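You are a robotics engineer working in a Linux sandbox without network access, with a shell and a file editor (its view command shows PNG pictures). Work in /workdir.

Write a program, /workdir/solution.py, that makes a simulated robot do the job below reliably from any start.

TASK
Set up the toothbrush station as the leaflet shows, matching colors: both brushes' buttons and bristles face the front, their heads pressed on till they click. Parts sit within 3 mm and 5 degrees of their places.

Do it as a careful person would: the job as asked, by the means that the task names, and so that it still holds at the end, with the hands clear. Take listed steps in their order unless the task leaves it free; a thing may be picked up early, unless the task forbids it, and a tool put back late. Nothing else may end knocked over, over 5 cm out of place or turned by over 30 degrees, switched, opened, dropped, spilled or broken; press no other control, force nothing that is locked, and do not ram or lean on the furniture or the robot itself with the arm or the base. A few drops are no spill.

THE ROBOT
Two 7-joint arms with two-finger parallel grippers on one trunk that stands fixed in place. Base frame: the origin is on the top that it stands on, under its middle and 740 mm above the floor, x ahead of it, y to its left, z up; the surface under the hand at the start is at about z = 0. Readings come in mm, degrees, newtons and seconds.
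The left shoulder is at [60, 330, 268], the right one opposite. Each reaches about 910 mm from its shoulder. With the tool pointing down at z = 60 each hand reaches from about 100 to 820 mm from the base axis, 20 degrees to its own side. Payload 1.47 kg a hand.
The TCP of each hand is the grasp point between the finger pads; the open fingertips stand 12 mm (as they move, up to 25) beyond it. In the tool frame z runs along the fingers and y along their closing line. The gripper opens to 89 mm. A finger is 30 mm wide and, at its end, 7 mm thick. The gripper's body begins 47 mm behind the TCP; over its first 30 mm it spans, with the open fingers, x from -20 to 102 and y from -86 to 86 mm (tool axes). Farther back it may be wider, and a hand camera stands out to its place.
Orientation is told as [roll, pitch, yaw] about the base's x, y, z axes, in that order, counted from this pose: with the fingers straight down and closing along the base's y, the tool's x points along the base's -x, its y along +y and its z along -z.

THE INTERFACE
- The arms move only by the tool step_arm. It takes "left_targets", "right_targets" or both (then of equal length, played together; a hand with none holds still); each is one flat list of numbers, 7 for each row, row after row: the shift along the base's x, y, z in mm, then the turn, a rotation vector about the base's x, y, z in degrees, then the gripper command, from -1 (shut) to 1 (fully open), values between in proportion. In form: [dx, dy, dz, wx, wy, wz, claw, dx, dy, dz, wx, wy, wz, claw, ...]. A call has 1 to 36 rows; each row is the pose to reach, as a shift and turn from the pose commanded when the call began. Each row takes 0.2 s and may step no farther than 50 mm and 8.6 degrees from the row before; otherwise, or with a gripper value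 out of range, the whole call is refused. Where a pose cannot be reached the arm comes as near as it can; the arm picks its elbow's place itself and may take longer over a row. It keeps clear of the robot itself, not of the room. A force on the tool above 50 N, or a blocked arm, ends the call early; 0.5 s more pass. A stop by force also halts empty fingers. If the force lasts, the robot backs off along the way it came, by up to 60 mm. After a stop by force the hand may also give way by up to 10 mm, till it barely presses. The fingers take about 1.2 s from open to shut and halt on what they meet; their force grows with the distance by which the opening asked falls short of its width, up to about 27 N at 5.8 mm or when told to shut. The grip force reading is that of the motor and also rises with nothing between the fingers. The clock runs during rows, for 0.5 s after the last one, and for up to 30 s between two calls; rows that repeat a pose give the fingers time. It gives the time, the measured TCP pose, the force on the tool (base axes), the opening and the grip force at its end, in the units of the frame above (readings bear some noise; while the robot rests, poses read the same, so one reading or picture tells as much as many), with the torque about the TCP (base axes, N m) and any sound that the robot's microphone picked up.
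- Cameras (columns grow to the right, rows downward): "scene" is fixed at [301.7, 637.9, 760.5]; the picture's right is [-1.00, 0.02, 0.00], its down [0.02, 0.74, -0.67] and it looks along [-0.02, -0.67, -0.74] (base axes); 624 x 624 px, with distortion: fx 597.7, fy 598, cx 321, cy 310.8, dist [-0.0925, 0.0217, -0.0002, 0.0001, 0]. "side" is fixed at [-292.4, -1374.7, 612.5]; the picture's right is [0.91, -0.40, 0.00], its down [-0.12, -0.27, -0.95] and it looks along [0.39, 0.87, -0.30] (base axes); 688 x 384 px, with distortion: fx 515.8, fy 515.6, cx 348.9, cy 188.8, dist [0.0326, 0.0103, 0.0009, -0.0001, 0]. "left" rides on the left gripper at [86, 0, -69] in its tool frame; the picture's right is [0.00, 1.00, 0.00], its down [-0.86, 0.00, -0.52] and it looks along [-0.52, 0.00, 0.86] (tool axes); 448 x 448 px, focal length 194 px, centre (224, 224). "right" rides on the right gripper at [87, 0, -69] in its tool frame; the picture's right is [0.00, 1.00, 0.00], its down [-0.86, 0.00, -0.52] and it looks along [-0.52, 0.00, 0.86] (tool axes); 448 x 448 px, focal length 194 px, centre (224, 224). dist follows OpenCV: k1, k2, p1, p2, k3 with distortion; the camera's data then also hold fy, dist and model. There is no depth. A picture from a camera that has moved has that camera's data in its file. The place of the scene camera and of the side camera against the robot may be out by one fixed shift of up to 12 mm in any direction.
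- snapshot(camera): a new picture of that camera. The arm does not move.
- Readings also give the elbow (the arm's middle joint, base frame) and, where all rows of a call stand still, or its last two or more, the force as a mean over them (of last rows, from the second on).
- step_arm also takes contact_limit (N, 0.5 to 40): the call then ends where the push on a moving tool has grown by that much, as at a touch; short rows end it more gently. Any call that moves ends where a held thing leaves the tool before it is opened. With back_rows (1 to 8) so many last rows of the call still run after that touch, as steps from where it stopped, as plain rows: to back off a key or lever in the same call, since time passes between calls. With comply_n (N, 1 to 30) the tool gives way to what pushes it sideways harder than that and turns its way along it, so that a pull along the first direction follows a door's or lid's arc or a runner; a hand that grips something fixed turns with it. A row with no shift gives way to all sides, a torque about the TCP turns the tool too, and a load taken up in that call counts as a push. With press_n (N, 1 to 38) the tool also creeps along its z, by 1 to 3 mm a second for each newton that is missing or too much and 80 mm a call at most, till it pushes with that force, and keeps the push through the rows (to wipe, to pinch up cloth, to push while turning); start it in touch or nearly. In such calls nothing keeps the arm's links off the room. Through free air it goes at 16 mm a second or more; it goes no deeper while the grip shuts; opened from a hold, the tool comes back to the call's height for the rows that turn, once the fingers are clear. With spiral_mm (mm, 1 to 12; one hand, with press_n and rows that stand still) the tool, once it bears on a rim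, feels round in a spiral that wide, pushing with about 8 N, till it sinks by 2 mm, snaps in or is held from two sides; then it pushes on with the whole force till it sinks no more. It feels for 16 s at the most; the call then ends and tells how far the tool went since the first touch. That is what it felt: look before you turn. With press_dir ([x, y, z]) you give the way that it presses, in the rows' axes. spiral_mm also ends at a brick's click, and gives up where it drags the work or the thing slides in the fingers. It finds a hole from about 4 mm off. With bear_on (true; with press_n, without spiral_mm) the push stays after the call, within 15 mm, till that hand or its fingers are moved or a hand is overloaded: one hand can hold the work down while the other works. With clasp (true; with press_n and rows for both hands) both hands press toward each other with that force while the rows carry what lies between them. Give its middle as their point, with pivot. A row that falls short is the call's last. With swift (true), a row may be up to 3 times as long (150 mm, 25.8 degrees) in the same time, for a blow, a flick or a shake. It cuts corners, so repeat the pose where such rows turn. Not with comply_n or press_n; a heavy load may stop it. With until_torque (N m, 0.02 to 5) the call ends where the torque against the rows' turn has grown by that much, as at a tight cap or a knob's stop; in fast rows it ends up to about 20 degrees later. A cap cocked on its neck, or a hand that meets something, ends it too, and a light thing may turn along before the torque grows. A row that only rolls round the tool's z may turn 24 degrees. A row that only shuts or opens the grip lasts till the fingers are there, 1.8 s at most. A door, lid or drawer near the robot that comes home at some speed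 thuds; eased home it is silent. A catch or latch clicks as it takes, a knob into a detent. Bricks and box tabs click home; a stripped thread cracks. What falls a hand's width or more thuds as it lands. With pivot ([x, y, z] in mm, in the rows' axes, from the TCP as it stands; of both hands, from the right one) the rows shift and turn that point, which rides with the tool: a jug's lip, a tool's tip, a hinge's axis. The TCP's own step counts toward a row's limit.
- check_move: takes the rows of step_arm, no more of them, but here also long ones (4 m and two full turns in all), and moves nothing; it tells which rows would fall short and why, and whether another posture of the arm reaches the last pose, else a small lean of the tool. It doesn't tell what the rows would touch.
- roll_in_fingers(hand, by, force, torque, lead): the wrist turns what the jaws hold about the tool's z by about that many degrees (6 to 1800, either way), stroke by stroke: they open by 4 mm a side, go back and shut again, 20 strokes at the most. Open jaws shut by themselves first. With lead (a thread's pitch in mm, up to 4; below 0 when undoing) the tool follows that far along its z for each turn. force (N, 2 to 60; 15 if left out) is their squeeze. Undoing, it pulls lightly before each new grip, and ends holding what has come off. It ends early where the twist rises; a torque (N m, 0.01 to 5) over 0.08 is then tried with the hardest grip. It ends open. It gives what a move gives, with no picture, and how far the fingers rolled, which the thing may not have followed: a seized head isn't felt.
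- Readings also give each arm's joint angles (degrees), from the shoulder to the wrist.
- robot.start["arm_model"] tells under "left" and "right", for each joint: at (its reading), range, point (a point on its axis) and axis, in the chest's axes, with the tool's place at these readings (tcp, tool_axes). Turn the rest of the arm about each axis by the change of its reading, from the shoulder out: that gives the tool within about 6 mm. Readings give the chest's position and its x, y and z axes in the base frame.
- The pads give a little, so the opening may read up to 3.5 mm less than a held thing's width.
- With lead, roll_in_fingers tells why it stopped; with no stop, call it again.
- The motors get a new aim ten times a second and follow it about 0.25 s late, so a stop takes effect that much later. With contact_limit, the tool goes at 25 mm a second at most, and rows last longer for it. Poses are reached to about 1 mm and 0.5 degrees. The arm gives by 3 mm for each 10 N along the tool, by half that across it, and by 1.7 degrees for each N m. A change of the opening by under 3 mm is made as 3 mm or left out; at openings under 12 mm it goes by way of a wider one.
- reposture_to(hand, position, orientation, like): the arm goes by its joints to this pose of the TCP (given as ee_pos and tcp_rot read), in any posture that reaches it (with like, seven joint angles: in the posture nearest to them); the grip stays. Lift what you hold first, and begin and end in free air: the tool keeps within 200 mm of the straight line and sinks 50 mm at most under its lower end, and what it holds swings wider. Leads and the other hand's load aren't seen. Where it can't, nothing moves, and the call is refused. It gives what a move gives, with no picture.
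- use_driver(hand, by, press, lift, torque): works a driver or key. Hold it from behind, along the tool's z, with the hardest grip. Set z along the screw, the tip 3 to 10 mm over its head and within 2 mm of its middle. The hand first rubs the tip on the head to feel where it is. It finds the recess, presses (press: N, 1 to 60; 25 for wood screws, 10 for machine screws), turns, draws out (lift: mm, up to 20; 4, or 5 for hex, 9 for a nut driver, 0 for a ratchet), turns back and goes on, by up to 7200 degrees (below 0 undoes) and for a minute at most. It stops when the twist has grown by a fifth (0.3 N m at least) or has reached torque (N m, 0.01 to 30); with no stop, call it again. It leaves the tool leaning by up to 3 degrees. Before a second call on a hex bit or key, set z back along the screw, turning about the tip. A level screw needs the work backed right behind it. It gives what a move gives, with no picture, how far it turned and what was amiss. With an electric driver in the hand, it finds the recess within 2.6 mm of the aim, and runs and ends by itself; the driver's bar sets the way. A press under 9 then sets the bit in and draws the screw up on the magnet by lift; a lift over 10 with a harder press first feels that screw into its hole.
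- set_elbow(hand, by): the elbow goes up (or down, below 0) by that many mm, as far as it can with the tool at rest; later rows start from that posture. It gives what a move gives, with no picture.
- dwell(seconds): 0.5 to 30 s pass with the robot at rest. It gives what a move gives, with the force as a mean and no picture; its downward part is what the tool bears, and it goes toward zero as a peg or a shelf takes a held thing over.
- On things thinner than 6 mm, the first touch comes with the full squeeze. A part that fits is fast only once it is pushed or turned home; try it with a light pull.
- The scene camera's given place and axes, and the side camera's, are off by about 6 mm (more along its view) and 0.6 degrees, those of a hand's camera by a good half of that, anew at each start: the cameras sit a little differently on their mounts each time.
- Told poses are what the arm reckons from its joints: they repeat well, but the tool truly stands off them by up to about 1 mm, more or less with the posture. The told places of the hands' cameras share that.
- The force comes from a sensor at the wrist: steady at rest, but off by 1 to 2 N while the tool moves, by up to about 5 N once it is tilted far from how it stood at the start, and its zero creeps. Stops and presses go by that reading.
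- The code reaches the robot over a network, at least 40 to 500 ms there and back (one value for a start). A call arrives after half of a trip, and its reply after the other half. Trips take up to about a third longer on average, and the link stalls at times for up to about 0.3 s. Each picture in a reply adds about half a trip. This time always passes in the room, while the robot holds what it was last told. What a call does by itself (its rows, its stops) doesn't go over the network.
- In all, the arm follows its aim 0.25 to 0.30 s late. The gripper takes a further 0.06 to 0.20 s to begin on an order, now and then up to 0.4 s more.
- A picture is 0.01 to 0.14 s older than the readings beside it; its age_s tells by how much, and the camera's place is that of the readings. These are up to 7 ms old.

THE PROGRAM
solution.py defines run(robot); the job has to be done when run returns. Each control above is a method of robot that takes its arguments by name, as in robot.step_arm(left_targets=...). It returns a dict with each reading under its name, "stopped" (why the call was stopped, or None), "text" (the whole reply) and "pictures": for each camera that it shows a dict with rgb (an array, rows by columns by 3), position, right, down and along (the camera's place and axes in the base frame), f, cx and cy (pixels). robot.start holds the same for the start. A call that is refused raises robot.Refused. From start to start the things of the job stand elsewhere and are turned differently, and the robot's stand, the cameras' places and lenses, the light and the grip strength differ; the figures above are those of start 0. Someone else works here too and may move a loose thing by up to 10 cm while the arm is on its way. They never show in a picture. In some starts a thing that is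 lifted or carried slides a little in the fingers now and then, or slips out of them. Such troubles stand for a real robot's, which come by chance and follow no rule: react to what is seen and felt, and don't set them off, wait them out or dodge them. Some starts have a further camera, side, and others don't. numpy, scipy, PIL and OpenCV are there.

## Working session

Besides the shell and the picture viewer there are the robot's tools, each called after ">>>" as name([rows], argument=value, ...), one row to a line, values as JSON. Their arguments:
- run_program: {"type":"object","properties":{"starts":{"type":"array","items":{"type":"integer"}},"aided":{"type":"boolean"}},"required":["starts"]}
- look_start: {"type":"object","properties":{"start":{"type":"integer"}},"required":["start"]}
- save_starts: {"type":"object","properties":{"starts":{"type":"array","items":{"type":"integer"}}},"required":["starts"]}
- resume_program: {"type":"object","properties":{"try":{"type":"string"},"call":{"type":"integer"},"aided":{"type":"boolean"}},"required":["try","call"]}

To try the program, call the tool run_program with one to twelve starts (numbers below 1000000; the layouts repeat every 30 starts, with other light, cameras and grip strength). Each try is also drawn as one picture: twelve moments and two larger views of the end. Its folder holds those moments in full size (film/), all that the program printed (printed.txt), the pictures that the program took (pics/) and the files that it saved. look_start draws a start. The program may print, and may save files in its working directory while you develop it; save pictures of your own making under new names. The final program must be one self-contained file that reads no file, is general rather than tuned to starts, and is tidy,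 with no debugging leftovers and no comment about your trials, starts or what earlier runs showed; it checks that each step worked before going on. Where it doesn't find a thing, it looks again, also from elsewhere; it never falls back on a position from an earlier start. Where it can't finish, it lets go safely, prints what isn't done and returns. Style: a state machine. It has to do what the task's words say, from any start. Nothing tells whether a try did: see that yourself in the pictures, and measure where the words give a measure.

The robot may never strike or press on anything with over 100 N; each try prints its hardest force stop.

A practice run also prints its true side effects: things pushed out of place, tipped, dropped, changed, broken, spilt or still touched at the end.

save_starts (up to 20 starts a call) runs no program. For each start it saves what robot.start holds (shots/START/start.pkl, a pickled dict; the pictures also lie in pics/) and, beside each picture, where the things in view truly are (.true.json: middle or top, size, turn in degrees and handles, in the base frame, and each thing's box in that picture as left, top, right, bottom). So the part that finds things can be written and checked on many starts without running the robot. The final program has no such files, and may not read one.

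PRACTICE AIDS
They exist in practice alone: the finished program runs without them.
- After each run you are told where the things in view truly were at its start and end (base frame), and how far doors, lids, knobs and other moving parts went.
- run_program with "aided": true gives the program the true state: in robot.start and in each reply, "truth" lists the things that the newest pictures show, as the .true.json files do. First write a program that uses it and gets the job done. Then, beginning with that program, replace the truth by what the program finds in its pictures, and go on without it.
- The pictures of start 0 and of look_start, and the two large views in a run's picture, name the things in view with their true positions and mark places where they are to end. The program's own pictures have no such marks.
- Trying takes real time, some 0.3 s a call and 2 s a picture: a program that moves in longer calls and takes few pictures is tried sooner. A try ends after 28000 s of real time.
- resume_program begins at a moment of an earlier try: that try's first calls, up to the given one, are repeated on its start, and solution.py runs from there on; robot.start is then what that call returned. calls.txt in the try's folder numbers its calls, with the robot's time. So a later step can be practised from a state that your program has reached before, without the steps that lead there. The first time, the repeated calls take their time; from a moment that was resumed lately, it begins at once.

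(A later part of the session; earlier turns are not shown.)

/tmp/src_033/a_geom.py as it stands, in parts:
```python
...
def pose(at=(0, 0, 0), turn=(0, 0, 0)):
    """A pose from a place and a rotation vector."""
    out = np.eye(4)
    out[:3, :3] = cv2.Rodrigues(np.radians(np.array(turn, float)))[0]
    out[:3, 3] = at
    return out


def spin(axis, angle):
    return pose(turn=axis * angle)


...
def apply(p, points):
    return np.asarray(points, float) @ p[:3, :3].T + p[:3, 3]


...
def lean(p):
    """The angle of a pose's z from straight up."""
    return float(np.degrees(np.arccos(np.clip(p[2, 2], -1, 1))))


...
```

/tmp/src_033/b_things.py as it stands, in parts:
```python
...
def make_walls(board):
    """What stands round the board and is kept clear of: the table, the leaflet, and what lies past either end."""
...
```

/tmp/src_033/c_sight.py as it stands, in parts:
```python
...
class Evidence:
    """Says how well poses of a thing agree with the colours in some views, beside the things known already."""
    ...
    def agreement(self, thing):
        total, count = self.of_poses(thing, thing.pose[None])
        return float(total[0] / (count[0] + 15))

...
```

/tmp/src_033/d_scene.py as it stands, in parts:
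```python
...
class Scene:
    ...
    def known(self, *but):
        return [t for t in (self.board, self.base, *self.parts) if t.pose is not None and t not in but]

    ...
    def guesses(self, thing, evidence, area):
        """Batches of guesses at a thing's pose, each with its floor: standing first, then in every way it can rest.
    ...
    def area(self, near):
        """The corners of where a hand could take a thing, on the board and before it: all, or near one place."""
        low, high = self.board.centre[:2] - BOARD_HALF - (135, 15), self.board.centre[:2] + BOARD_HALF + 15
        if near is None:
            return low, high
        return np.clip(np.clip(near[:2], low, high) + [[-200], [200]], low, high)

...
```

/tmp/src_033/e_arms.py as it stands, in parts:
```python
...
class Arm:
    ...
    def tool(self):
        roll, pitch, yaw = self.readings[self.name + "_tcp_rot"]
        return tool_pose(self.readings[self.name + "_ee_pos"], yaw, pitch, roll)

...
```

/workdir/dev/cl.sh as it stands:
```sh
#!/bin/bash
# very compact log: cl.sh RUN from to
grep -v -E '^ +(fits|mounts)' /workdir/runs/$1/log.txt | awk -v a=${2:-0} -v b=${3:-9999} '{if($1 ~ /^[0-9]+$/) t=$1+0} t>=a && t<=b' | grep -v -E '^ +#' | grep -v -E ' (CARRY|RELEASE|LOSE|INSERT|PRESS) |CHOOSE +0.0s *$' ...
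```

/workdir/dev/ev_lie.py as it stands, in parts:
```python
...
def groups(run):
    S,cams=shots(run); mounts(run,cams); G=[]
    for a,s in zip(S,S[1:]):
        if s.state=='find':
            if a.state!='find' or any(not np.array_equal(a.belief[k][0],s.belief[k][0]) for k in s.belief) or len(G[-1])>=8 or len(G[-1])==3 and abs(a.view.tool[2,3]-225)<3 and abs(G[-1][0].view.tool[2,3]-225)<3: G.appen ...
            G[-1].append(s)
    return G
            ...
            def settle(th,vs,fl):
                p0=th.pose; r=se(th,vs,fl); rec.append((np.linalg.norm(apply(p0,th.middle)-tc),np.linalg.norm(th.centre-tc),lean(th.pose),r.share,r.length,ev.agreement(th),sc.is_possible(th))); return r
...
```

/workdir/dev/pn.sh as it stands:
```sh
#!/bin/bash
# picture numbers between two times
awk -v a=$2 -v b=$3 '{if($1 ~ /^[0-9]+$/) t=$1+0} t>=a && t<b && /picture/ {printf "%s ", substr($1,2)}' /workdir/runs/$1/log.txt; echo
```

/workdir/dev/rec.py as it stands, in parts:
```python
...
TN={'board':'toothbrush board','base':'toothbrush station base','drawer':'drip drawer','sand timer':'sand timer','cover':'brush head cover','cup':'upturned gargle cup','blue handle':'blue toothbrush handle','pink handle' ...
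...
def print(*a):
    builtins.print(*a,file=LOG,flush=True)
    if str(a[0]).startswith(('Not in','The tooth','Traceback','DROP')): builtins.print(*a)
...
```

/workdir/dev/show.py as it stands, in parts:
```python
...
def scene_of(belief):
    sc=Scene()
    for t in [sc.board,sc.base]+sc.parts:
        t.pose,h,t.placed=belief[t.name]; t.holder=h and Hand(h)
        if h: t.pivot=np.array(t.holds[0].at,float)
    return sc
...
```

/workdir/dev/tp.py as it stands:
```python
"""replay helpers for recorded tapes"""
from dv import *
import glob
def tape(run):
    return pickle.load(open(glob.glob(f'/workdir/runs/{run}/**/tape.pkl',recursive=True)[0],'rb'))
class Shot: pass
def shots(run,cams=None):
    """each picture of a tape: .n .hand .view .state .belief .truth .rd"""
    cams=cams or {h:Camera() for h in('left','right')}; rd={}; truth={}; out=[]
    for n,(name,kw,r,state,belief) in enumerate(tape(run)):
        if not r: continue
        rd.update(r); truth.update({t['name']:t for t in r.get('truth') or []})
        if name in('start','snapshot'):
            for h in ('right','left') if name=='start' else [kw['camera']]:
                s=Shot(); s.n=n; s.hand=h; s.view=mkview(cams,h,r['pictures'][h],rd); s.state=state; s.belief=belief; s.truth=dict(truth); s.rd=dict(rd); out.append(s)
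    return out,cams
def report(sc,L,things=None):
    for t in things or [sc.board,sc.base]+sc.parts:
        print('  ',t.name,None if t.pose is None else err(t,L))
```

```bash
cd /workdir; cat src/g_job.py
```

```text
# ---------------------------------------------------------------------- the job

TOUCH = 6
PRESSES = (16, 24, 32)
TRIES_A_PART = 16

# Where a hand stands to look the board over, from the base and toward its own side: x, y, z, yaw, pitch.
OUTLOOKS = ((-100, 250, 260, 15, 0), (-160, 110, 235, 5, -25), (-40, 60, 235, 90, 0), (-60, 190, 240, 170, 0))
# Where it stands to look round one place.
CLOSE_LOOKS = ((-40, 0, 225, 20, 0), (0, -40, 225, 90, 0), (40, 0, 225, 170, 0))
# Where it stands to see each side of a standing part.
SIDE_LOOKS = ((-135, 0, 225, 10, 0), (0, -135, 225, 90, 0), (125, 0, 225, 180, 0), (0, 135, 225, 270, 0))
# Where a part that meets its seat's rim is tried next, in mm along and across the line of sight.
HOPS = 1.8 * np.array([(0, 0), (0, 0), (1, 0), (-1, 0), (0.5, 0.9), (-0.5, -0.9), (0.5, -0.9), (-0.5, 0.9), (2, 0),
                       (-2, 0), (0, 0), (1.5, 0.9), (-1.5, -0.9), (1.5, -0.9), (-1.5, 0.9), (3, 0), (-3, 0)])


class Job:
    """The state machine. Each state is a method that gives the next state, or None at the end."""

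    def __init__(self, robot):
        self.robot, readings = robot, dict(robot.start)
        self.arms = [Arm(robot, readings, "right", -1), Arm(robot, readings, "left", 1)]
        self.scene = Scene()
        self.planner = Planner(self.scene, self.arms, self.make_way)
        self.views = [self.view(arm, robot.start["pictures"][arm.name]) for arm in self.arms]
        self.plan, self.pickup, self.ending, self.surveyed = None, 0, False, False
        self.tries, self.searches, self.studies, self.setbacks = Counter(), Counter(), Counter(), Counter()

    def run(self):
        state = self.find_station
        while state:
            try:
                state = state()
            except (Halted, self.robot.Refused):
                state = self.recover

    # ------------------------------------------------------------------ what the states share

    @property
    def held(self):
        return next((part for part in self.scene.parts if part.holder), None)

    def view(self, arm, picture):
        hands = {each.name: (gripper(round(each.gap)), each.tool) for each in self.arms}
        return View(arm.camera, picture, arm.tool, hands)

    def look(self, arm):
        reply = self.robot.snapshot(camera=arm.name)
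        arm.readings.update(reply)
        return self.view(arm, reply["pictures"][arm.name])

    def park(self, arm):
        rest = tool_pose((330, 470 * arm.side, 380), 50 * arm.side)
        if distance(arm.aim, rest) > 10:
            arm.move(self.planner.route(arm, rest, CRUISE, 45))

    def make_way(self, arm):
        self.park(next(other for other in self.arms if other is not arm))

    def go(self, arm, goal, lowest=CRUISE, stride=45):
        """Brings a hand to a pose, with the other arm out of its way."""
        self.make_way(arm)
        arm.move(self.planner.route(arm, goal, lowest, stride), stride)
        arm.lift_elbow()

    def views_round(self, arm, centre, outlooks):
        """Pictures from those of these places round a centre that the arm reaches."""
        for x, y, z, yaw, pitch in outlooks:
            at = centre[0] + x, centre[1] + y * arm.side, max(z, self.scene.unknown_height() + 50)
            tool = tool_pose(at, yaw * arm.side, pitch)
            tool = self.planner.clear_above(arm, tool)
            if tool is None:
                continue
            self.make_way(arm)
            if not arm.reaches(tool):
                self.park(arm)
            if arm.reaches(tool):
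                self.go(arm, tool)
                yield self.look(arm)

    def goal(self):
        """The plan's goal; a seat is taken from where it was seen last."""
        return self.planner.seat_goals(self.plan.part)[0] if self.plan.goal.length else self.plan.goal

    def tool_at(self, out):
        """The tool's pose with the held part so far out from its goal."""
        goal = self.goal()
        return pose(-goal.way * out) @ goal.pose @ spin(Z, self.plan.spin) @ inverse(self.plan.part.pose)

    def still_out(self):
        return float((self.tool_at(0) - self.plan.arm.tool)[:3, 3] @ self.goal().way)

    def has_slipped(self):
        return self.plan.arm.gap < min(self.plan.hold.width / 2, 9)

    def let_go(self, opening):
        """Opens the fingers, leaves the part where they held it, and draws the hand back."""
        arm, part = self.plan.arm, self.plan.part
        if part.holder:
            part.pose, part.holder, part.pivot = arm.tool @ part.pose, None, part.middle
        arm.set_opening(opening)
        arm.move([backed(arm.aim, 15), backed(arm.aim, BACK_OUT)], 25)

    # ------------------------------------------------------------------ finding things

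    def find_station(self):
        """Finds the board and the base in the first pictures, or else in further ones from high up."""
        scene = self.scene
        for arm in (*self.arms, None):
            scene.find_board(self.views)
            choices = self.views, *([view] for view in self.views)
            if scene.board.pose is not None and any(scene.locate(scene.base, views) for views in choices):
                scene.calibrate(self.views, [scene.board, scene.base], (10, 6, 3, 1.5))
                return self.survey
            if arm:
                arm.move([tool_pose((300, 170 * arm.side, 380))])
                self.views.append(self.look(arm))
        return self.finish

    def survey(self):
        """Looks the board over with each hand, learns how the cameras sit, and finds the parts."""
        scene = self.scene
        for arm in self.arms:
            self.views += self.views_round(arm, scene.base.centre, OUTLOOKS)
        scene.find_board(self.views)
        scene.calibrate(self.views, [scene.base], (10, 6, 3, 1.5))
        for part in scene.missing():
            scene.locate(part, self.views)
        scene.calibrate(self.views, scene.known(scene.board), (2.5, 1.5))
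        scene.pegs = [part.pose[:3, 3] for part in scene.known() if part.name.endswith("head")]
        self.surveyed = True
        return self.choose

    def find(self):
        """Looks for a missing thing: round where it was seen last, then all over the board."""
        scene = self.scene
        thing = min(scene.missing(), key=lambda t: self.searches[t])
        busy = self.held and self.held.holder
        self.searches[thing] += 1
        if thing in scene.last_seen and self.searches[thing] == 1:
            near = apply(scene.last_seen[thing], thing.middle)
            arm = min(self.arms, key=lambda each: each.strain(tool_pose((*near[:2], CRUISE), 90 * each.side))
                      + 6 * (each is busy) + 12 * each.camera.is_dazzled)
            views = list(self.views_round(arm, near, CLOSE_LOOKS))
        else:
            near, centre = None, scene.board.centre + (40 - 45 * self.searches[thing] % 90, 0, 0)
            views = [view for arm in self.arms for view in self.views_round(arm, centre, OUTLOOKS)]
        if views:
            scene.search(views, near, wary=self.searches[thing] < 3)
        self.searches = Counter({lost: self.searches[lost] for lost in scene.missing()})
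        if self.held and self.searches[scene.base] > 3:
            scene.base.pose = scene.last_seen[scene.base]
            return self.give_up
        return self.replan if self.held else self.choose

    # ------------------------------------------------------------------ one part

    def choose(self):
        """Plans for the first part in the leaflet's order that is not in its place."""
        scene = self.scene
        part = next((part for part in scene.parts if not part.placed), None)
        if self.ending:
            return self.finish
        needed = [thing for thing in scene.missing() if thing in (part, scene.base)]
        if any(self.searches[thing] < (4 if thing in needed else 2) for thing in scene.missing()):
            return self.find
        if part is None:
            return self.inspect
        self.tries[part] += 1
        self.setbacks.clear()
        if needed or self.tries[part] > TRIES_A_PART:
            return self.finish
        self.plan = self.planner.next_step(part)
        if self.plan and self.plan.hold is SHUT:
            return self.nudge
        if self.plan:
            return self.study if self.has_to_study() else self.approach
        self.tries[part] += 5
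        scene.forget(part)
        return self.find

    def has_to_study(self):
        plan = self.plan
        return plan.by_sight and plan.goal.length and not plan.part.mark_seen and self.studies[plan.part] < 3

    def study(self):
        """Looks at a standing part from one side after another, till its mark tells which way it faces."""
        part, views = self.plan.part, []
        self.studies[part] += 1
        for view in self.views_round(self.plan.arm, part.centre, SIDE_LOOKS):
            views.append(view)
            if self.scene.notice_moves(view) or self.scene.read_mark(part, views):
                break
        return self.choose

    def nudge(self):
        """Pushes a part that can't be taken where it lies out into the open, and looks for it there."""
        plan, arm, part = self.plan, self.plan.arm, self.plan.part
        start, arm.opening = part.pose @ plan.grip, plan.release
        self.go(arm, raised(start, BACK_OUT))
        if self.scene.notice_moves(self.look(arm)):
            return self.choose
        arm.set_opening(0)
        if not arm.push([start], TOUCH)["stopped"]:
            arm.push([plan.end], TOUCH)
        part.pose = arm.tool @ inverse(plan.grip)
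        self.scene.forget(part)
        arm.move([raised(arm.aim, BACK_OUT)], 25)
        arm.set_opening(plan.release)
        return self.choose

    def approach(self):
        """Looks at the part from close by, and again just before the fingers pass it, as it may have been moved."""
        plan, arm, part, scene = self.plan, self.plan.arm, self.plan.part, self.scene
        arm.opening = plan.opening
        self.go(arm, backed(part.pose @ plan.grip, look_distance(part, plan.grip, plan.opening)))
        view = self.look(arm)
        if not self.is_still_there(view) or scene.notice_moves(view):
            return self.choose
        if scene.is_staged(part):
            part.pose = pose((*part.pose[:2, 3], scene.base.pose[2, 3])) @ upright(pose(-part.pose[:3, 3]) @ part.pose)
        measured = part.pose
        arm.move([backed(measured @ plan.grip, bite(part, plan.grip, plan.opening) + out) for out in (35, 10)], 25)
        if not self.is_still_there(self.look(arm)):
            return self.choose
        part.pose = measured
        return self.grasp

    def is_still_there(self, view):
        """Measures the part that is to be taken, and says whether the plan for it holds.

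        Its spin doesn't matter if it is taken where it is round, only to be set down elsewhere.
        """
        plan, part, before = self.plan, self.plan.part, self.plan.part.pose
        if not self.scene.confirm(part, view, LEVEL):
            return not self.scene.distrust(part, view)
        if plan.by_sight and not plan.goal.length:
            part.pose = part.pose @ spin(Z, -lean_and_yaw(inverse(before) @ part.pose)[1])
        part.mark_seen &= distance(before, part.pose) < 8
        return distance(before, part.pose) < 5 and angle_between(before, part.pose) < 12 and not self.has_to_study()

    def grasp(self):
        """Feels its way down to the part, shuts the fingers and checks their gap."""
        plan, arm, part = self.plan, self.plan.arm, self.plan.part
        tool, ready = part.pose @ plan.grip, self.scene.is_engaged(part) or self.scene.is_staged(part)
        arm.push([tool], TOUCH)
        held = inverse(arm.tool) @ part.pose
        if distance(arm.tool, tool) < 3:
            arm.set_opening(0)
        slack = min(0.9 + 0.2 * self.planner.failures[part, arm, plan.hold], 4) if plan.hold.flat else 4
        if abs(arm.gap - plan.hold.width) > slack:
            self.planner.failures[part, arm, plan.hold] += 4
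            self.scene.forget(part)
            self.let_go(plan.opening)
            return self.choose
        part.mark_seen &= lean(part.pose) < 20
        part.pose, part.holder = pose(-Y * apply(held, plan.hold.at)[1]) @ held, arm
        part.pivot = np.array(plan.hold.at, float)
        self.pickup = arm.aim[2, 3]
        return self.insert if ready and plan.goal.length else self.carry

    def carry(self):
        """Lifts the part clear and brings it before its goal."""
        lowest, self.pickup = self.pickup + 35, 0
        self.go(self.plan.arm, raised(self.tool_at(self.goal().hover), 20 * (1 + self.goal().way[2])), lowest, 30)
        return self.lose if self.has_slipped() else self.align

    def align(self):
        """Measures the part in the fingers and its goal in one picture."""
        plan, scene = self.plan, self.scene
        view = self.look(plan.arm)
        if self.has_slipped():
            return self.lose
        if scene.notice_moves(view):
            return self.replan
        if not scene.measure_held(plan.part, plan.hold, view):
            return self.put_down if plan.goal.length else self.insert
        grip = inverse(plan.part.pose)
        return self.replan if distance(grip, plan.grip) > 6 or angle_between(grip, plan.grip) > 5 else self.insert

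    def replan(self):
        """Plans anew for the held part, after it has slid or something has moved."""
        plan, scene = self.plan, self.scene
        if any(not self.searches[thing] for thing in scene.missing()) or scene.base.pose is None:
            return self.find
        self.setbacks["replan"] += 1
        if not plan.goal.length or self.setbacks["replan"] > 6 or plan.part.seat.on.pose is None:
            return self.put_down
        held = plan._replace(grip=inverse(plan.part.pose))
        self.plan = self.planner.plan(plan.part, self.planner.seat_goals(plan.part), 90, held) or plan
        return self.put_down if self.plan is plan else self.carry

    def put_down(self):
        """Plans to set the held part down at a free place, to be taken afresh; at the worst just as it is held."""
        plan, part, planner = self.plan._replace(grip=inverse(self.plan.part.pose)), self.plan.part, self.planner
        place = plan.arm.tool @ part.pose
        self.setbacks["put down"] += 1
        as_held = planner.free_goals(part, place[:3, 3], pose(-place[:3, 3]) @ place)
        if self.setbacks["put down"] > 3 or not as_held:
            self.lower()
            self.scene.forget(part)
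            return self.choose
        plans = (planner.plan(part, goals(part, place[:3, 3]), 120, plan)
                 for goals in (planner.free_goals, planner.lying_goals))
        self.plan = next(filter(None, plans), plan._replace(goal=as_held[0], spin=0))
        return self.carry

    def insert(self):
        """Feels the part into its seat, or down onto the board."""
        plan, arm, goal = self.plan, self.plan.arm, self.goal()
        sight = unit(np.cross(goal.way, np.cross(arm.tool[:3, :3] @ (-0.5, 0, 0.87), goal.way)))
        hop = pose(HOPS[self.setbacks["rim"]] @ (sight, np.cross(goal.way, sight)) * bool(goal.length))
        start, reply = max(self.still_out(), 2), {"stopped": None}
        if plan.part.slides and start > goal.length > 0:
            arm.move([hop @ self.tool_at(start)], 10)
            start = goal.length - 10
            reply = arm.push([hop @ self.tool_at(start)], TOUCH / 2, 1)
        for stretch in ((start, -5), (-20,)):
            if not reply["stopped"]:
                reply = arm.push([hop @ self.tool_at(out) for out in stretch], TOUCH)
        plan.part.clicked |= plan.part.clicks and has_clicked(reply)
        if self.has_slipped():
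            return self.lose
        if goal.length and self.still_out() > (3 if plan.part.slides else goal.length - 3.5):
            return self.back_off
        return self.press if goal.length and plan.part.clicks else self.release

    def back_off(self):
        """The part has met its seat's rim: that tells how far it hangs out, and it is tried a little aside."""
        arm, part, goal = self.plan.arm, self.plan.part, self.goal()
        early = self.still_out() - goal.length
        if 2 < early < 15:
            part.pose = inverse(arm.tool) @ pose(goal.way * early) @ arm.tool @ part.pose
        self.setbacks["rim"] += 1
        spent = self.setbacks["rim"] == len(HOPS)
        afresh = spent or early >= 15 or not HOPS[self.setbacks["rim"]].any()
        arm.move([pose(-goal.way * max(5, (goal.hover - self.still_out()) * afresh)) @ arm.aim], 20)
        if spent:
            self.setbacks["rim"] = 0
            return self.put_down
        if self.setbacks["rim"] == len(HOPS) // 2 + 2:
            self.scene.forget(self.scene.base)
            return self.find
        return self.align if afresh else self.insert

    def press(self):
        """Presses a head on, harder each time, till it clicks."""
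        arm, part = self.plan.arm, self.plan.part
        for limit in PRESSES:
            if not part.clicked:
                deeper = max(self.still_out(), 0) + 0.3 * limit + 2.5
                part.clicked = has_clicked(arm.push([pose(self.goal().way * deeper) @ arm.aim], limit))
        return self.release

    def release(self):
        plan, goal = self.plan, self.goal()
        self.let_go(plan.release)
        rest = self.scene.seat_pose(plan.part) if goal.length else goal.pose
        shift = (rest - plan.part.pose)[:3, 3]
        plan.part.pose = pose(shift * np.maximum(abs(goal.way), Z).round()) @ plan.part.pose
        return self.verify

    def verify(self):
        """Looks whether the part has stayed where it was put, and is in its place."""
        part, scene = self.plan.part, self.scene
        view = self.look(self.plan.arm)
        if scene.confirm(part, view, SEATED if self.plan.goal.length else LEVEL):
            part.placed = scene.is_in_place(part, min(1.5, 0.5 * (self.tries[part] - 1)))
        else:
            scene.forget(part)
        scene.notice_moves(view)
        return self.choose

    def lose(self):
        """The part has left the fingers."""
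        arm, part = self.plan.arm, self.plan.part
        part.pose, arm.opening = arm.tool @ part.pose, self.plan.release
        self.scene.forget(part)
        arm.set_opening(arm.opening)
        return self.choose

    # ------------------------------------------------------------------ trouble, and the end

    def recover(self):
        """A move was stopped, fell short or was refused."""
        self.tries["halts"] += 1
        if self.held:
            with suppress(self.robot.Refused):
                self.plan.arm.set_opening(0)
            if self.has_slipped():
                return self.lose
        if self.tries["halts"] > 15:
            return self.give_up
        if self.held:
            self.setbacks["halt"] += 1
            return self.carry if self.setbacks["halt"] == 1 else self.put_down
        if self.plan:
            self.planner.failures[self.plan.part, self.plan.arm, self.plan.hold] += 4
            self.planner.failures[self.plan.part, self.plan.arm] += 4
            with suppress(Halted, self.robot.Refused):
                self.park(self.plan.arm)
        return self.choose if self.surveyed else self.find_station

    def give_up(self):
        """Sets down what is held before it ends."""
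        first, self.ending = not self.ending, True
        return self.put_down if first and self.held else self.finish

    def inspect(self):
        """A last look at the whole station from the front."""
        scene, arm = self.scene, self.plan.arm
        for view in self.views_round(arm, scene.base.centre, [(-170, 0, 250, 10, -25)]):
            if not scene.notice_moves(view):
                for part in scene.parts:
                    if part.placed and scene.is_bare(part) and scene.confirm(part, view, SEATED):
                        part.placed = scene.is_in_place(part, 1.5)
        self.tries["inspections"] += 1
        done = all(part.placed for part in scene.parts) and not scene.missing()
        return self.finish if done or self.tries["inspections"] > 3 else self.choose

    def finish(self):
        """Lowers and lets go of what is still held, takes the hands away and tells what is not done."""
        for step in (self.lower, *(partial(self.park, arm) for arm in self.arms)):
            with suppress(Halted, self.robot.Refused):
                step()
        left = [part.name for part in self.scene.parts if not part.placed]
        print("Not in place: " + ", ".join(left) if left else "The toothbrush station is set up.")

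    def lower(self):
        if self.held:
            arm = self.held.holder
            for _ in range(4):
                if arm.push([raised(arm.aim, -90)], TOUCH)["stopped"]:
                    break
            self.let_go(self.plan.release)


def has_clicked(reply):
    return bool(re.search("snap|click", str(reply.get("heard"))))


def run(robot):
    Job(robot).run()
```

```bash
cd /workdir/dev; export OMP_NUM_THREADS=1; cat ev_lie.py; cat rp.py; bash pn.sh 034_start214 190 400
```

```text
"""locate() on real find groups, for parts that truly lie or lean: python ev_lie.py RUN... [v]"""
from show import *
def groups(run):
    S,cams=shots(run); mounts(run,cams); G=[]
    for a,s in zip(S,S[1:]):
        if s.state=='find':
            if a.state!='find' or any(not np.array_equal(a.belief[k][0],s.belief[k][0]) for k in s.belief) or len(G[-1])>=8 or len(G[-1])==3 and abs(a.view.tool[2,3]-225)<3 and abs(G[-1][0].view.tool[2,3]-225)<3: G.append([])
            G[-1].append(s)
    return G
if __name__=='__main__':
  v='v' in sys.argv
  for run in [a for a in sys.argv[1:] if a[0]=='0']:
    seen=set(); only=[int(a[1:]) for a in sys.argv if a[0]=='#']
    for g in groups(run):
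        s=g[-1]
        if len(s.belief)<12 or only and s.n not in only: continue
        sc=scene_of(s.belief); sc.walls=make_walls(sc.board); views=[x.view for x in g]; c=np.mean([x.tool[:3,3] for x in views],0)
        tt=s.truth[TN['base']]; sc.base.pose=pose(np.array(tt['centre'])-(0,0,25))@spin(Z,tt['yaw']+90)
        for t in sc.parts:
            tr=s.truth[TN[t.name]]; tc=np.array(tr['centre']); key=(t.name,*np.round(tc/5),len(g)>3)
            if t.holder or t.pose is not None or tr.get('tilt',0)<10 or key in seen: continue
            seen.add(key); near=c if len(g)<4 else None; area=sc.area(near); rec=[]
            se=sc.settle; ev=Evidence(views,sc.known(t))
            def settle(th,vs,fl):
                p0=th.pose; r=se(th,vs,fl); rec.append((np.linalg.norm(apply(p0,th.middle)-tc),np.linalg.norm(th.centre-tc),lean(th.pose),r.share,r.length,ev.agreement(th),sc.is_possible(th))); return r
            sc.settle=settle; t0=time.process_time(); ok=sc.locate(t,views,near,True); sc.settle=se
            near=[r for r in rec if r[1]<20]; b=max(near,key=lambda r:r[3]+r[5]) if near else None
            print(run[4:],'#%d'%s.n,len(g),t.name,tc,tr.get('tilt'),'in' if (tc[:2]>area[0]).all() and (tc[:2]<area[1]).all() else 'OUT','FOUND %s lean %.0f'%(t.centre-tc,lean(t.pose)) if ok else 'miss','| near %.1f lean %.0f %.2f/%.0f %.2f %s'%b[1:] if b else '','%.1fs'%(time.process_time()-t0),flush=True)
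            if v:
                for r in rec: print('      guess off %.0f -> %.1f lean %.0f share %.2f/%.0f agree %.2f %s'%r)
            t.pose=None
"""replay helpers: state of a run at a picture"""
from show import *
class FakeRobot:
    class Refused(Exception): pass
    def check_move(s,**k): return dict(text='every row')
def at(run,n):
    S,cams=shots(run); mounts(run,cams); s=next(x for x in S if x.n==n); sc=scene_of(s.belief); sc.walls=make_walls(sc.board)
    rd=dict(tape(run)[0][2]); rd.update(s.rd); arms=[Arm(FakeRobot(),rd,'right',-1),Arm(FakeRobot(),rd,'left',1)]
    return S,s,sc,Planner(sc,arms,lambda a:None)
def views(S,*ns): return [s.view for s in S if s.n in ns]
def part(sc,name): return next(p for p in sc.parts if p.name==name)
115 119 123 127 131 135 139 144 148 152 156 162 166 170 174 179 183 187 191 196 200 204 208 213 217 221 225 228 230 239 243 247 251 253 
```

```bash
cd /workdir/dev; export OMP_NUM_THREADS=1; cat ev_find.py; cat show.py; bash cl.sh 034_start218 205 380 | head -80
```

```text
"""scores of true and false finds on the find/survey view groups"""
from show import *
def best(sc,thing,views,area):
    ev=Evidence(views,sc.known(thing)); out=[]
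    for batch in sc.guesses(thing,ev,area):
        for floor,thing.pose in batch:
            m=sc.settle(thing,views,floor); out.append((m.share+ev.agreement(thing),m.share,m.length,thing.pose))
        if max(o[0] for o in out)>1.2: break
    return max([o for o in out if o[1]>.42 and o[2]>40],key=lambda o:o[0],default=None)
T={};F=[]
for run in sys.argv[1:]:
    S,cams=shots(run); mounts(run,cams); groups=[]; seen=[]
    for a,s in zip(S,S[1:]):
        if s.state=='find':
            if a.state!='find' or s.n-a.n>3: groups.append([])
            groups[-1].append(s)
    for g in groups:
        s=g[-1]; key=(s.hand,*np.round(s.view.tool[:2,3]/40))
        if key in seen or len(g)<2: continue
        seen.append(key); sc=scene_of(s.belief); views=[x.view for x in g]; c=np.mean([v.tool[:3,3] for v in views],0)
        tt=s.truth[TN['base']]; sc.base.pose=pose(np.array(tt['centre'])-(0,0,25))@spin(Z,tt['yaw']+90)
        for t in [sc.base]+sc.parts:
            if t.holder: continue
            p0=t.pose; t.pose=None; tc=np.array(s.truth[TN[t.name]]['centre']); o=best(sc,t,views,square(c,200)); t.pose=p0
            inside=(abs(tc-c)[:2]<170).all()
            if o and np.linalg.norm(apply(o[3],t.middle)-tc)<8: T.setdefault(t.name,[]).append('%.2f/%.2f'%o[:2])
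            elif o: F.append((run[4:],s.n,t.name,'%.2f/%.2f/%.0f'%o[:3],'lean %.0f'%lean(o[3]),'off %.0f'%np.linalg.norm(apply(o[3],t.middle)-tc),'IN' if inside else ''))
            elif inside: T.setdefault(t.name,[]).append('MISS%s#%d'%(run[9:],s.n))
for k,v in T.items(): print(k,' '.join(sorted(v)))
for f in F: print(*f)
"""python show.py RUN n1 n2 ... : pictures of a tape with the beliefs that followed drawn in"""
from tp import *
import re, os
def logfile(run): return next(f for f in (f'/workdir/runs/{run}/log.txt',f'/workdir/runs/{run}/printed.txt') if os.path.exists(f))
def mounts(run,cams):
    m=[eval(l.split('mounts')[1]) for l in open(logfile(run)) if l.strip().startswith('mounts')]
    if m: cams["right"].mount,cams["left"].mount=map(np.array,m[min(1,len(m)-1)])
class Hand:
    def __init__(s,n): s.name=n
def scene_of(belief):
    sc=Scene()
    for t in [sc.board,sc.base]+sc.parts:
        t.pose,h,t.placed=belief[t.name]; t.holder=h and Hand(h)
        if h: t.pivot=np.array(t.holds[0].at,float)
    return sc
if __name__=='__main__':
    run=sys.argv[1]; S,cams=shots(run); mounts(run,cams); ims=[]; raw='raw' in sys.argv; sca=next((float(a[1:]) for a in sys.argv if a[0]=='x'),2)
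    for s in S:
        if str(s.n) in sys.argv[2:]:
            sc=scene_of(s.belief)
            im=overlay(s.view,sc.known(),s=2) if not raw else np.ascontiguousarray(cv2.resize(s.view.rgb[::-1,::-1,::-1].astype(np.uint8),None,fx=2,fy=2,interpolation=cv2.INTER_CUBIC))
            im=cv2.resize(im,None,fx=sca/2,fy=sca/2,interpolation=cv2.INTER_AREA); cv2.putText(im,f'{s.n} {s.hand} {s.state}',(5,20),0,.6,(0,0,255),2); ims.append(im)
    sheet(ims,min(len(ims),max(1,int(2000/448/sca))))
208 VERIFY green head err [-0.1 0.4 -0.3] yaw -0.2 lean 0.9/1 | off [-0. 0.7 0.8 0.1] placed True
208 CHOOSE cover right hold z104 pick [ -0.2 0.3 -0. 17.6 380.6] place [ -0.3 0. -0.1 25.3 327.1] SEAT
215 APPROACH cover err [-0. -0.8 -0.5] lean 0.4/0 
218 GRASP cover err [ 0.1 0.1 -0.6] lean 0.3/0 
DROP cover near [ 450.2 -188.5 203.7]
222 RECOVER 
 FORGET cover
235 FIND 
 cover MISSING
276 FIND 
 cover MISSING
323 FIND 
 cover MISSING
368 FIND 
 cover err [-0.8 0.1 0.5] lean 69.8/70
```

```bash
cd /workdir/dev; export OMP_NUM_THREADS=1; python ev_lie.py 034_start214 034_start218 v 2>&1 | head -120; python show.py 034_start214 115 119 123 127 131 135 139 144 x1.1 raw
```

```text
start214 #123 3 cover [ 338. -343.   39.] 90 in miss | near 15.2 lean 81 0.24/630 0.14 False 0.7s
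      guess off 34 -> 41.7 lean 10 share 0.14/524 agree 0.06 True
      guess off 274 -> 283.4 lean 6 share 0.11/191 agree -0.23 True
      guess off 18 -> 15.4 lean 81 share 0.24/635 agree 0.14 False
      guess off 16 -> 15.2 lean 81 share 0.24/630 agree 0.14 False
      guess off 19 -> 22.0 lean 70 share 0.15/547 agree 0.08 False
      guess off 33 -> 27.9 lean 147 share 0.12/455 agree 0.16 True
      guess off 14 -> 18.7 lean 72 share 0.16/616 agree 0.06 False
start214 #156 8 cover [ 338. -343.   39.] 90 in miss | near 12.2 lean 84 0.25/900 0.04 False 1.8s
      guess off 41 -> 49.4 lean 8 share 0.10/944 agree -0.13 True
      guess off 186 -> 189.5 lean 5 share 0.04/522 agree -0.22 True
      guess off 21 -> 12.2 lean 84 share 0.25/900 agree 0.04 False
      guess off 17 -> 16.8 lean 84 share 0.28/926 agree 0.01 True
      guess off 8 -> 11.2 lean 105 share 0.18/849 agree 0.03 True
      guess off 11 -> 11.8 lean 103 share 0.24/869 agree 0.02 True
      guess off 33 -> 30.9 lean 155 share 0.20/588 agree 0.07 False
start214 #247 3 cup [382. 211.  36.] 92 in FOUND [-1.2  0.4  0.2] lean 91 | near 1.4 lean 91 0.92/455 0.84 True 0.8s
      guess off 17 -> 18.9 lean 0 share 0.34/420 agree 0.62 True
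      guess off 313 -> 306.2 lean 0 share 0.03/159 agree -0.79 True
      guess off 3 -> 2.7 lean 88 share 0.78/447 agree 0.81 True
      guess off 5 -> 2.7 lean 88 share 0.78/447 agree 0.82 True
      guess off 20 -> 21.7 lean 167 share 0.42/383 agree 0.64 False
      guess off 8 -> 8.7 lean 12 share 0.37/272 agree 0.61 False
      guess off 6 -> 1.4 lean 91 share 0.92/455 agree 0.84 True
start214 #353 3 cover [ 337. -342.   38.] 90 in miss | near 14.2 lean 91 0.27/636 0.19 False 0.9s
      guess off 46 -> 40.0 lean 6 share 0.17/751 agree -0.03 True
      guess off 101 -> 97.8 lean 9 share 0.10/455 agree -0.37 True
      guess off 18 -> 14.5 lean 91 share 0.27/630 agree 0.18 False
      guess off 13 -> 14.2 lean 91 share 0.27/636 agree 0.19 False
      guess off 35 -> 29.2 lean 76 share 0.20/647 agree 0.10 False
      guess off 30 -> 23.0 lean 73 share 0.19/636 agree 0.15 False
      guess off 17 -> 13.8 lean 110 share 0.23/661 agree 0.08 True
start214 #353 3 pink head [ 385. -162.   15.] 91 in FOUND [-0.3  0.   1.5] lean 91 | near 1.5 lean 91 0.89/470 0.77 True 0.8s
      guess off 126 -> 132.1 lean 0 share 0.43/205 agree -0.06 False
      guess off 208 -> 207.5 lean 0 share 0.26/35 agree 0.01 False
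      guess off 1 -> 1.3 lean 91 share 0.89/475 agree 0.75 True
      guess off 4 -> 1.9 lean 93 share 0.59/434 agree 0.34 True
      guess off 35 -> 39.0 lean 156 share 0.36/300 agree 0.01 True
      guess off 1 -> 1.5 lean 91 share 0.89/470 agree 0.77 True
      guess off 37 -> 44.0 lean 166 share 0.18/321 agree -0.18 True
      guess off 4 -> 4.0 lean 68 share 0.59/290 agree 0.32 False
      guess off 1 -> 1.2 lean 91 share 0.89/474 agree 0.75 True
start214 #396 3 pink head [ 380. -158.   16.] 91 in FOUND [-0.9 -0.6  0.8] lean 91 | near 1.3 lean 91 0.94/472 0.76 True 0.8s
      guess off 213 -> 212.8 lean 0 share 0.00/0 agree 0.06 False
      guess off 209 -> 208.7 lean 0 share 0.00/0 agree 0.06 False
      guess off 1 -> 1.3 lean 91 share 0.94/472 agree 0.76 True
      guess off 8 -> 8.1 lean 91 share 0.51/405 agree 0.40 True
      guess off 33 -> 35.4 lean 154 share 0.30/284 agree 0.08 True
      guess off 9 -> 8.1 lean 92 share 0.51/401 agree 0.46 True
      guess off 35 -> 36.5 lean 163 share 0.28/378 agree -0.09 True
      guess off 3 -> 2.8 lean 96 share 0.51/410 agree 0.33 True
      guess off 1 -> 1.4 lean 91 share 0.94/467 agree 0.75 True
start214 #416 3 pink head [ 408. -175.   15.] 91 in FOUND [-0.5 -0.1  1.8] lean 91 | near 1.9 lean 91 0.92/476 0.76 True 0.9s
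      guess off 143 -> 137.8 lean 0 share 0.22/170 agree -0.02 False
      guess off 214 -> 213.3 lean 0 share 0.43/41 agree 0.05 False
      guess off 1 -> 1.9 lean 91 share 0.92/476 agree 0.76 True
      guess off 8 -> 7.0 lean 96 share 0.54/429 agree 0.48 True
      guess off 1 -> 2.2 lean 91 share 0.94/474 agree 0.73 True
      guess off 35 -> 38.6 lean 160 share 0.28/305 agree 0.05 True
      guess off 8 -> 7.0 lean 96 share 0.54/429 agree 0.46 True
      guess off 3 -> 7.6 lean 93 share 0.46/399 agree 0.44 True
      guess off 2 -> 2.2 lean 91 share 0.92/475 agree 0.74 True
start218 #149 3 cover [ 483. -113.   52.] 70 in miss | near 1.3 lean 70 0.48/910 0.32 True 0.9s
      guess off 15 -> 18.0 lean 4 share 0.11/777 agree 0.17 True
      guess off 364 -> 365.1 lean 0 share 0.02/167 agree -0.32 True
      guess off 12 -> 1.3 lean 70 share 0.48/910 agree 0.32 True
      guess off 7 -> 10.1 lean 168 share 0.20/587 agree 0.23 False
      guess off 26 -> 22.4 lean 99 share 0.12/851 agree 0.19 True
      guess off 25 -> 27.6 lean 66 share 0.10/659 agree 0.13 False
      guess off 29 -> 25.7 lean 74 share 0.09/725 agree 0.13 False
start218 #182 8 cover [ 483. -113.   52.] 70 in miss | near 1.1 lean 70 0.53/1580 0.23 True 2.0s
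      guess off 16 -> 17.2 lean 8 share 0.11/1107 agree 0.01 False
      guess off 435 -> 446.5 lean 8 share 0.24/386 agree -0.19 True
      guess off 22 -> 16.2 lean 87 share 0.12/1562 agree 0.12 True
      guess off 29 -> 24.3 lean 77 share 0.19/1421 agree 0.13 False
      guess off 43 -> 38.7 lean 87 share 0.11/1332 agree 0.06 False
      guess off 26 -> 23.1 lean 79 share 0.13/1470 agree 0.11 False
      guess off 12 -> 1.1 lean 70 share 0.53/1580 agree 0.23 True
start218 #381 3 pink head [ 326. -145.   31.] 116 in FOUND [ 0.6 -1.6  0.3] lean 117 | near 1.7 lean 117 0.93/324 0.68 True 1.0s
      guess off 53 -> 45.7 lean 15 share 0.41/52 agree 0.13 False
      guess off 59 -> 51.7 lean 0 share 0.43/54 agree 0.22 False
      guess off 15 -> 3.1 lean 114 share 0.88/325 agree 0.62 True
      guess off 16 -> 1.7 lean 117 share 0.93/324 agree 0.68 True
      guess off 17 -> 4.3 lean 114 share 0.88/339 agree 0.62 True
      guess off 9 -> 8.8 lean 73 share 0.48/304 agree 0.31 True
      guess off 19 -> 4.0 lean 112 share 0.88/333 agree 0.60 True
      guess off 15 -> 15.9 lean 90 share 0.46/191 agree 0.34 False
      guess off 15 -> 11.5 lean 69 share 0.48/263 agree 0.34 True
```

View /tmp/m.png

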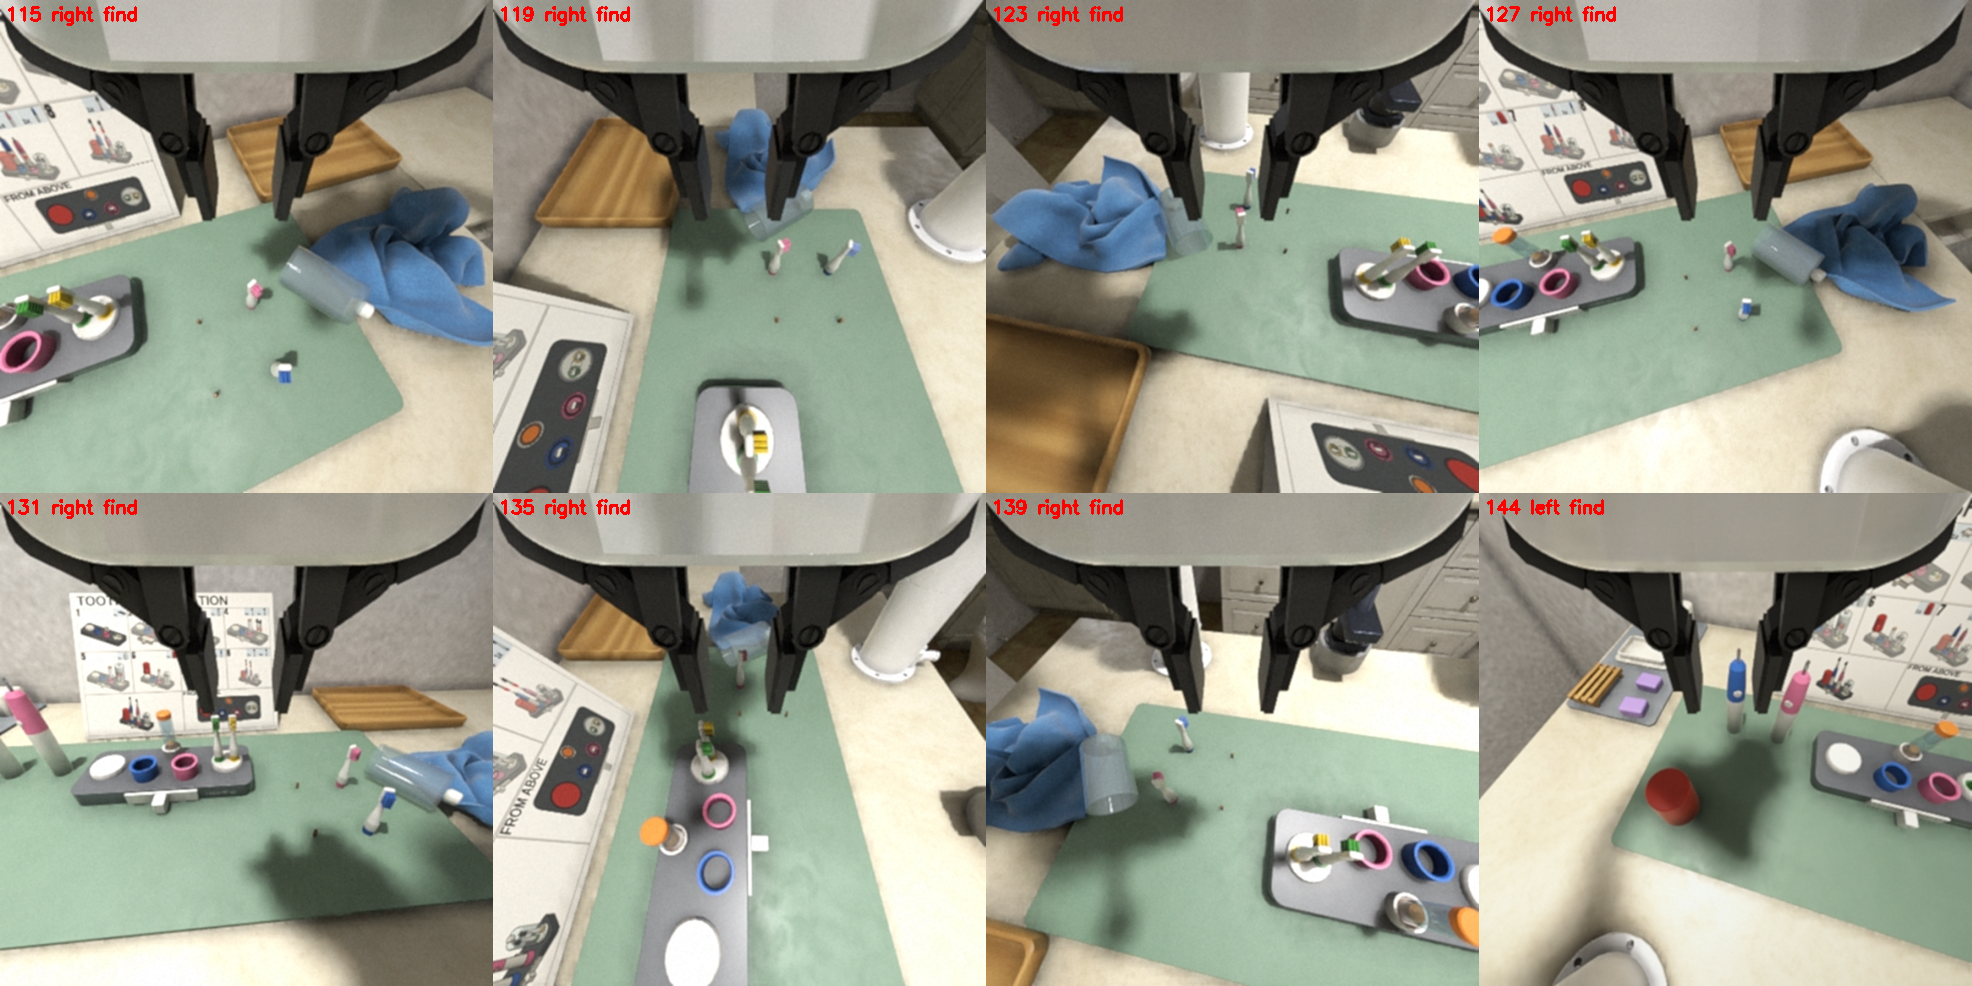

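```bash
cd /workdir/dev; export OMP_NUM_THREADS=1; cat > p.py <<'E'
from ev_lie import *
run='034_start214'
for g in groups(run):
    s=g[-1]
    if s.n not in (123,156,353): continue
    sc=scene_of(s.belief); sc.walls=make_walls(sc.board); views=[x.view for x in g]
    t=next(p for p in sc.parts if p.name=='cover'); tr=s.truth[TN['cover']]; print(tr); tc=np.array(tr['centre'])
    ev=Evidence(views,sc.known(t)); res=[]
    for way in range(0,360,15):
        R=spin(Z,way)@spin(Y,90); t.pose=pose(tc)@R@pose(-t.middle)
        a0=ev.agreement(t)
        m=sc.settle(t,views,8); res.append((round(m.share,2),round(m.length),round(ev.agreement(t),2),round(a0,2),way,(t.centre-tc).round(1),round(lean(t.pose)),round(np.degrees(np.arctan2(t.pose[1,2],t.pose[0,2])))))
    for r in sorted(res,key=lambda r:-r[0])[:5]: print(s.n,r)
    t.pose=None
    for b in sc.guesses(t,ev,sc.area(np.mean([x.tool[:3,3] for x in views],0) if len(g)<4 else None)):
        for fl,p in b: print('   guess',(apply(p,t.middle)-tc).round(),round(lean(p)),round(np.degrees(np.arctan2(p[1,2],p[0,2]))))
E
python p.py; ls /workdir/runs | tail -50 | tr '\n' ' '; grep -l "DROP cover" /workdir/runs/*/{log,printed}.txt 2>/dev/null
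```

```text
{'name': 'brush head cover', 'centre': [338.0, -343.0, 39.0], 'size': [58.0, 58.0, 110.0], 'yaw': -55.0, 'tilt': 90, 'foot_top_z': [-1.0, 78.0]}
123 (np.float64(0.38), 561, 0.15, 0.2, 210, array([ 0.2, -1. , -0.6]), 89, -145)
123 (np.float64(0.38), 559, 0.15, 0.08, 225, array([ 0.2, -1. , -0.5]), 89, -145)
123 (np.float64(0.36), 561, 0.15, 0.2, 195, array([ 0.3, -1. ,  0.1]), 88, -146)
123 (np.float64(0.22), 639, 0.1, 0.04, 30, array([ 8.1,  1. , -6.6]), 80, 38)
123 (np.float64(0.16), 663, 0.1, -0.01, 15, array([5.4, 1.6, 2.8]), 94, 25)
   guess [10. 22. 24.] 0 0
   guess [-151.  227.   24.] 0 0
   guess [ 10.  -6. -14.] 82 38
   guess [  9.  -5. -11.] 83 38
   guess [ -1.  15. -12.] 88 2
   guess [18. 18. 21.] 154 -100
   guess [-0. 13. -6.] 91 8
{'name': 'brush head cover', 'centre': [338.0, -343.0, 39.0], 'size': [58.0, 58.0, 110.0], 'yaw': -55.0, 'tilt': 90, 'foot_top_z': [-1.0, 78.0]}
156 (np.float64(0.41), 827, 0.19, 0.17, 210, array([ 0.4,  0. , -0.5]), 91, -144)
156 (np.float64(0.4), 840, 0.2, 0.17, 195, array([ 0.6, -0.3, -0.8]), 90, -145)
156 (np.float64(0.4), 827, 0.19, 0.09, 225, array([ 0.4, -0.1, -0.5]), 91, -144)
156 (np.float64(0.22), 779, 0.07, 0.04, 240, array([0.9, 1.3, 3.3]), 92, -131)
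156 (np.float64(0.21), 906, 0.03, 0.02, 30, array([ 5.8,  2.3, -1.5]), 89, 38)
   guess [-2. 32. 24.] 0 0
   guess [-175.   59.   24.] 0 0
   guess [ 15.  -4. -15.] 77 45
   guess [15. -2. -9.] 80 47
   guess [ 1.  8. -4.] 100 12
   guess [ 2. 10.  3.] 103 13
   guess [21. 20. 16.] 156 -70
{'name': 'brush head cover', 'centre': [337.0, -342.0, 38.0], 'size': [58.0, 58.0, 110.0], 'yaw': -55.0, 'tilt': 90, 'foot_top_z': [-1.0, 78.0]}
353 (np.float64(0.46), 526, 0.28, 0.24, 195, array([ 0.1, -1.2,  0.5]), 88, -146)
353 (np.float64(0.45), 532, 0.28, 0.28, 210, array([ 0.3, -1.2,  0.1]), 89, -146)
353 (np.float64(0.43), 521, 0.29, 0.17, 225, array([ 0.6, -0.9,  2.1]), 96, -141)
353 (np.float64(0.38), 518, 0.27, 0.06, 240, array([0.3, 0. , 2.8]), 97, -140)
353 (np.float64(0.25), 644, 0.19, 0.11, 30, array([ 7.8, -3.6, -9.1]), 88, 36)
   guess [18. 34. 26.] 0 0
   guess [74. 63. 26.] 0 0
   guess [ 10.  -4. -15.] 78 34
   guess [  8.  -3. -10.] 80 35
   guess [ 26. -13. -20.] 73 66
   guess [ 23. -11. -16.] 72 63
   guess [ 5.  6. 15.] 107 28
025_start33 025_start39 025_start43 025_start47 026_start61 026_start65 026_start68 026_start74 027_start100 027_start108 027_start110 027_start112 027_start113 027_start114 027_start74 027_start96 028_start120 028_start123 028_start124 028_start129 028_start131 028_start133 028_start135 028_start136 029_start137 029_start139 029_start145 029_start146 029_start147 029_start148 029_start149 029_start165 032_start135 032_start137 032_start146 032_start147 032_start165 032_start176 033_start165 033_start169 033_start170 033_start179 033_start181 033_start187 033_start190 033_start202 034_start211 034_start214 034_start218 034_start223 /workdir/runs/025_start43/log.txt
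/workdir/runs/026_start68/log.txt
/workdir/runs/034_start214/log.txt
/workdir/runs/034_start218/log.txt
/workdir/runs/025_start43/printed.txt
/workdir/runs/026_start68/printed.txt
/workdir/runs/034_start214/printed.txt
/workdir/runs/034_start218/printed.txt
```

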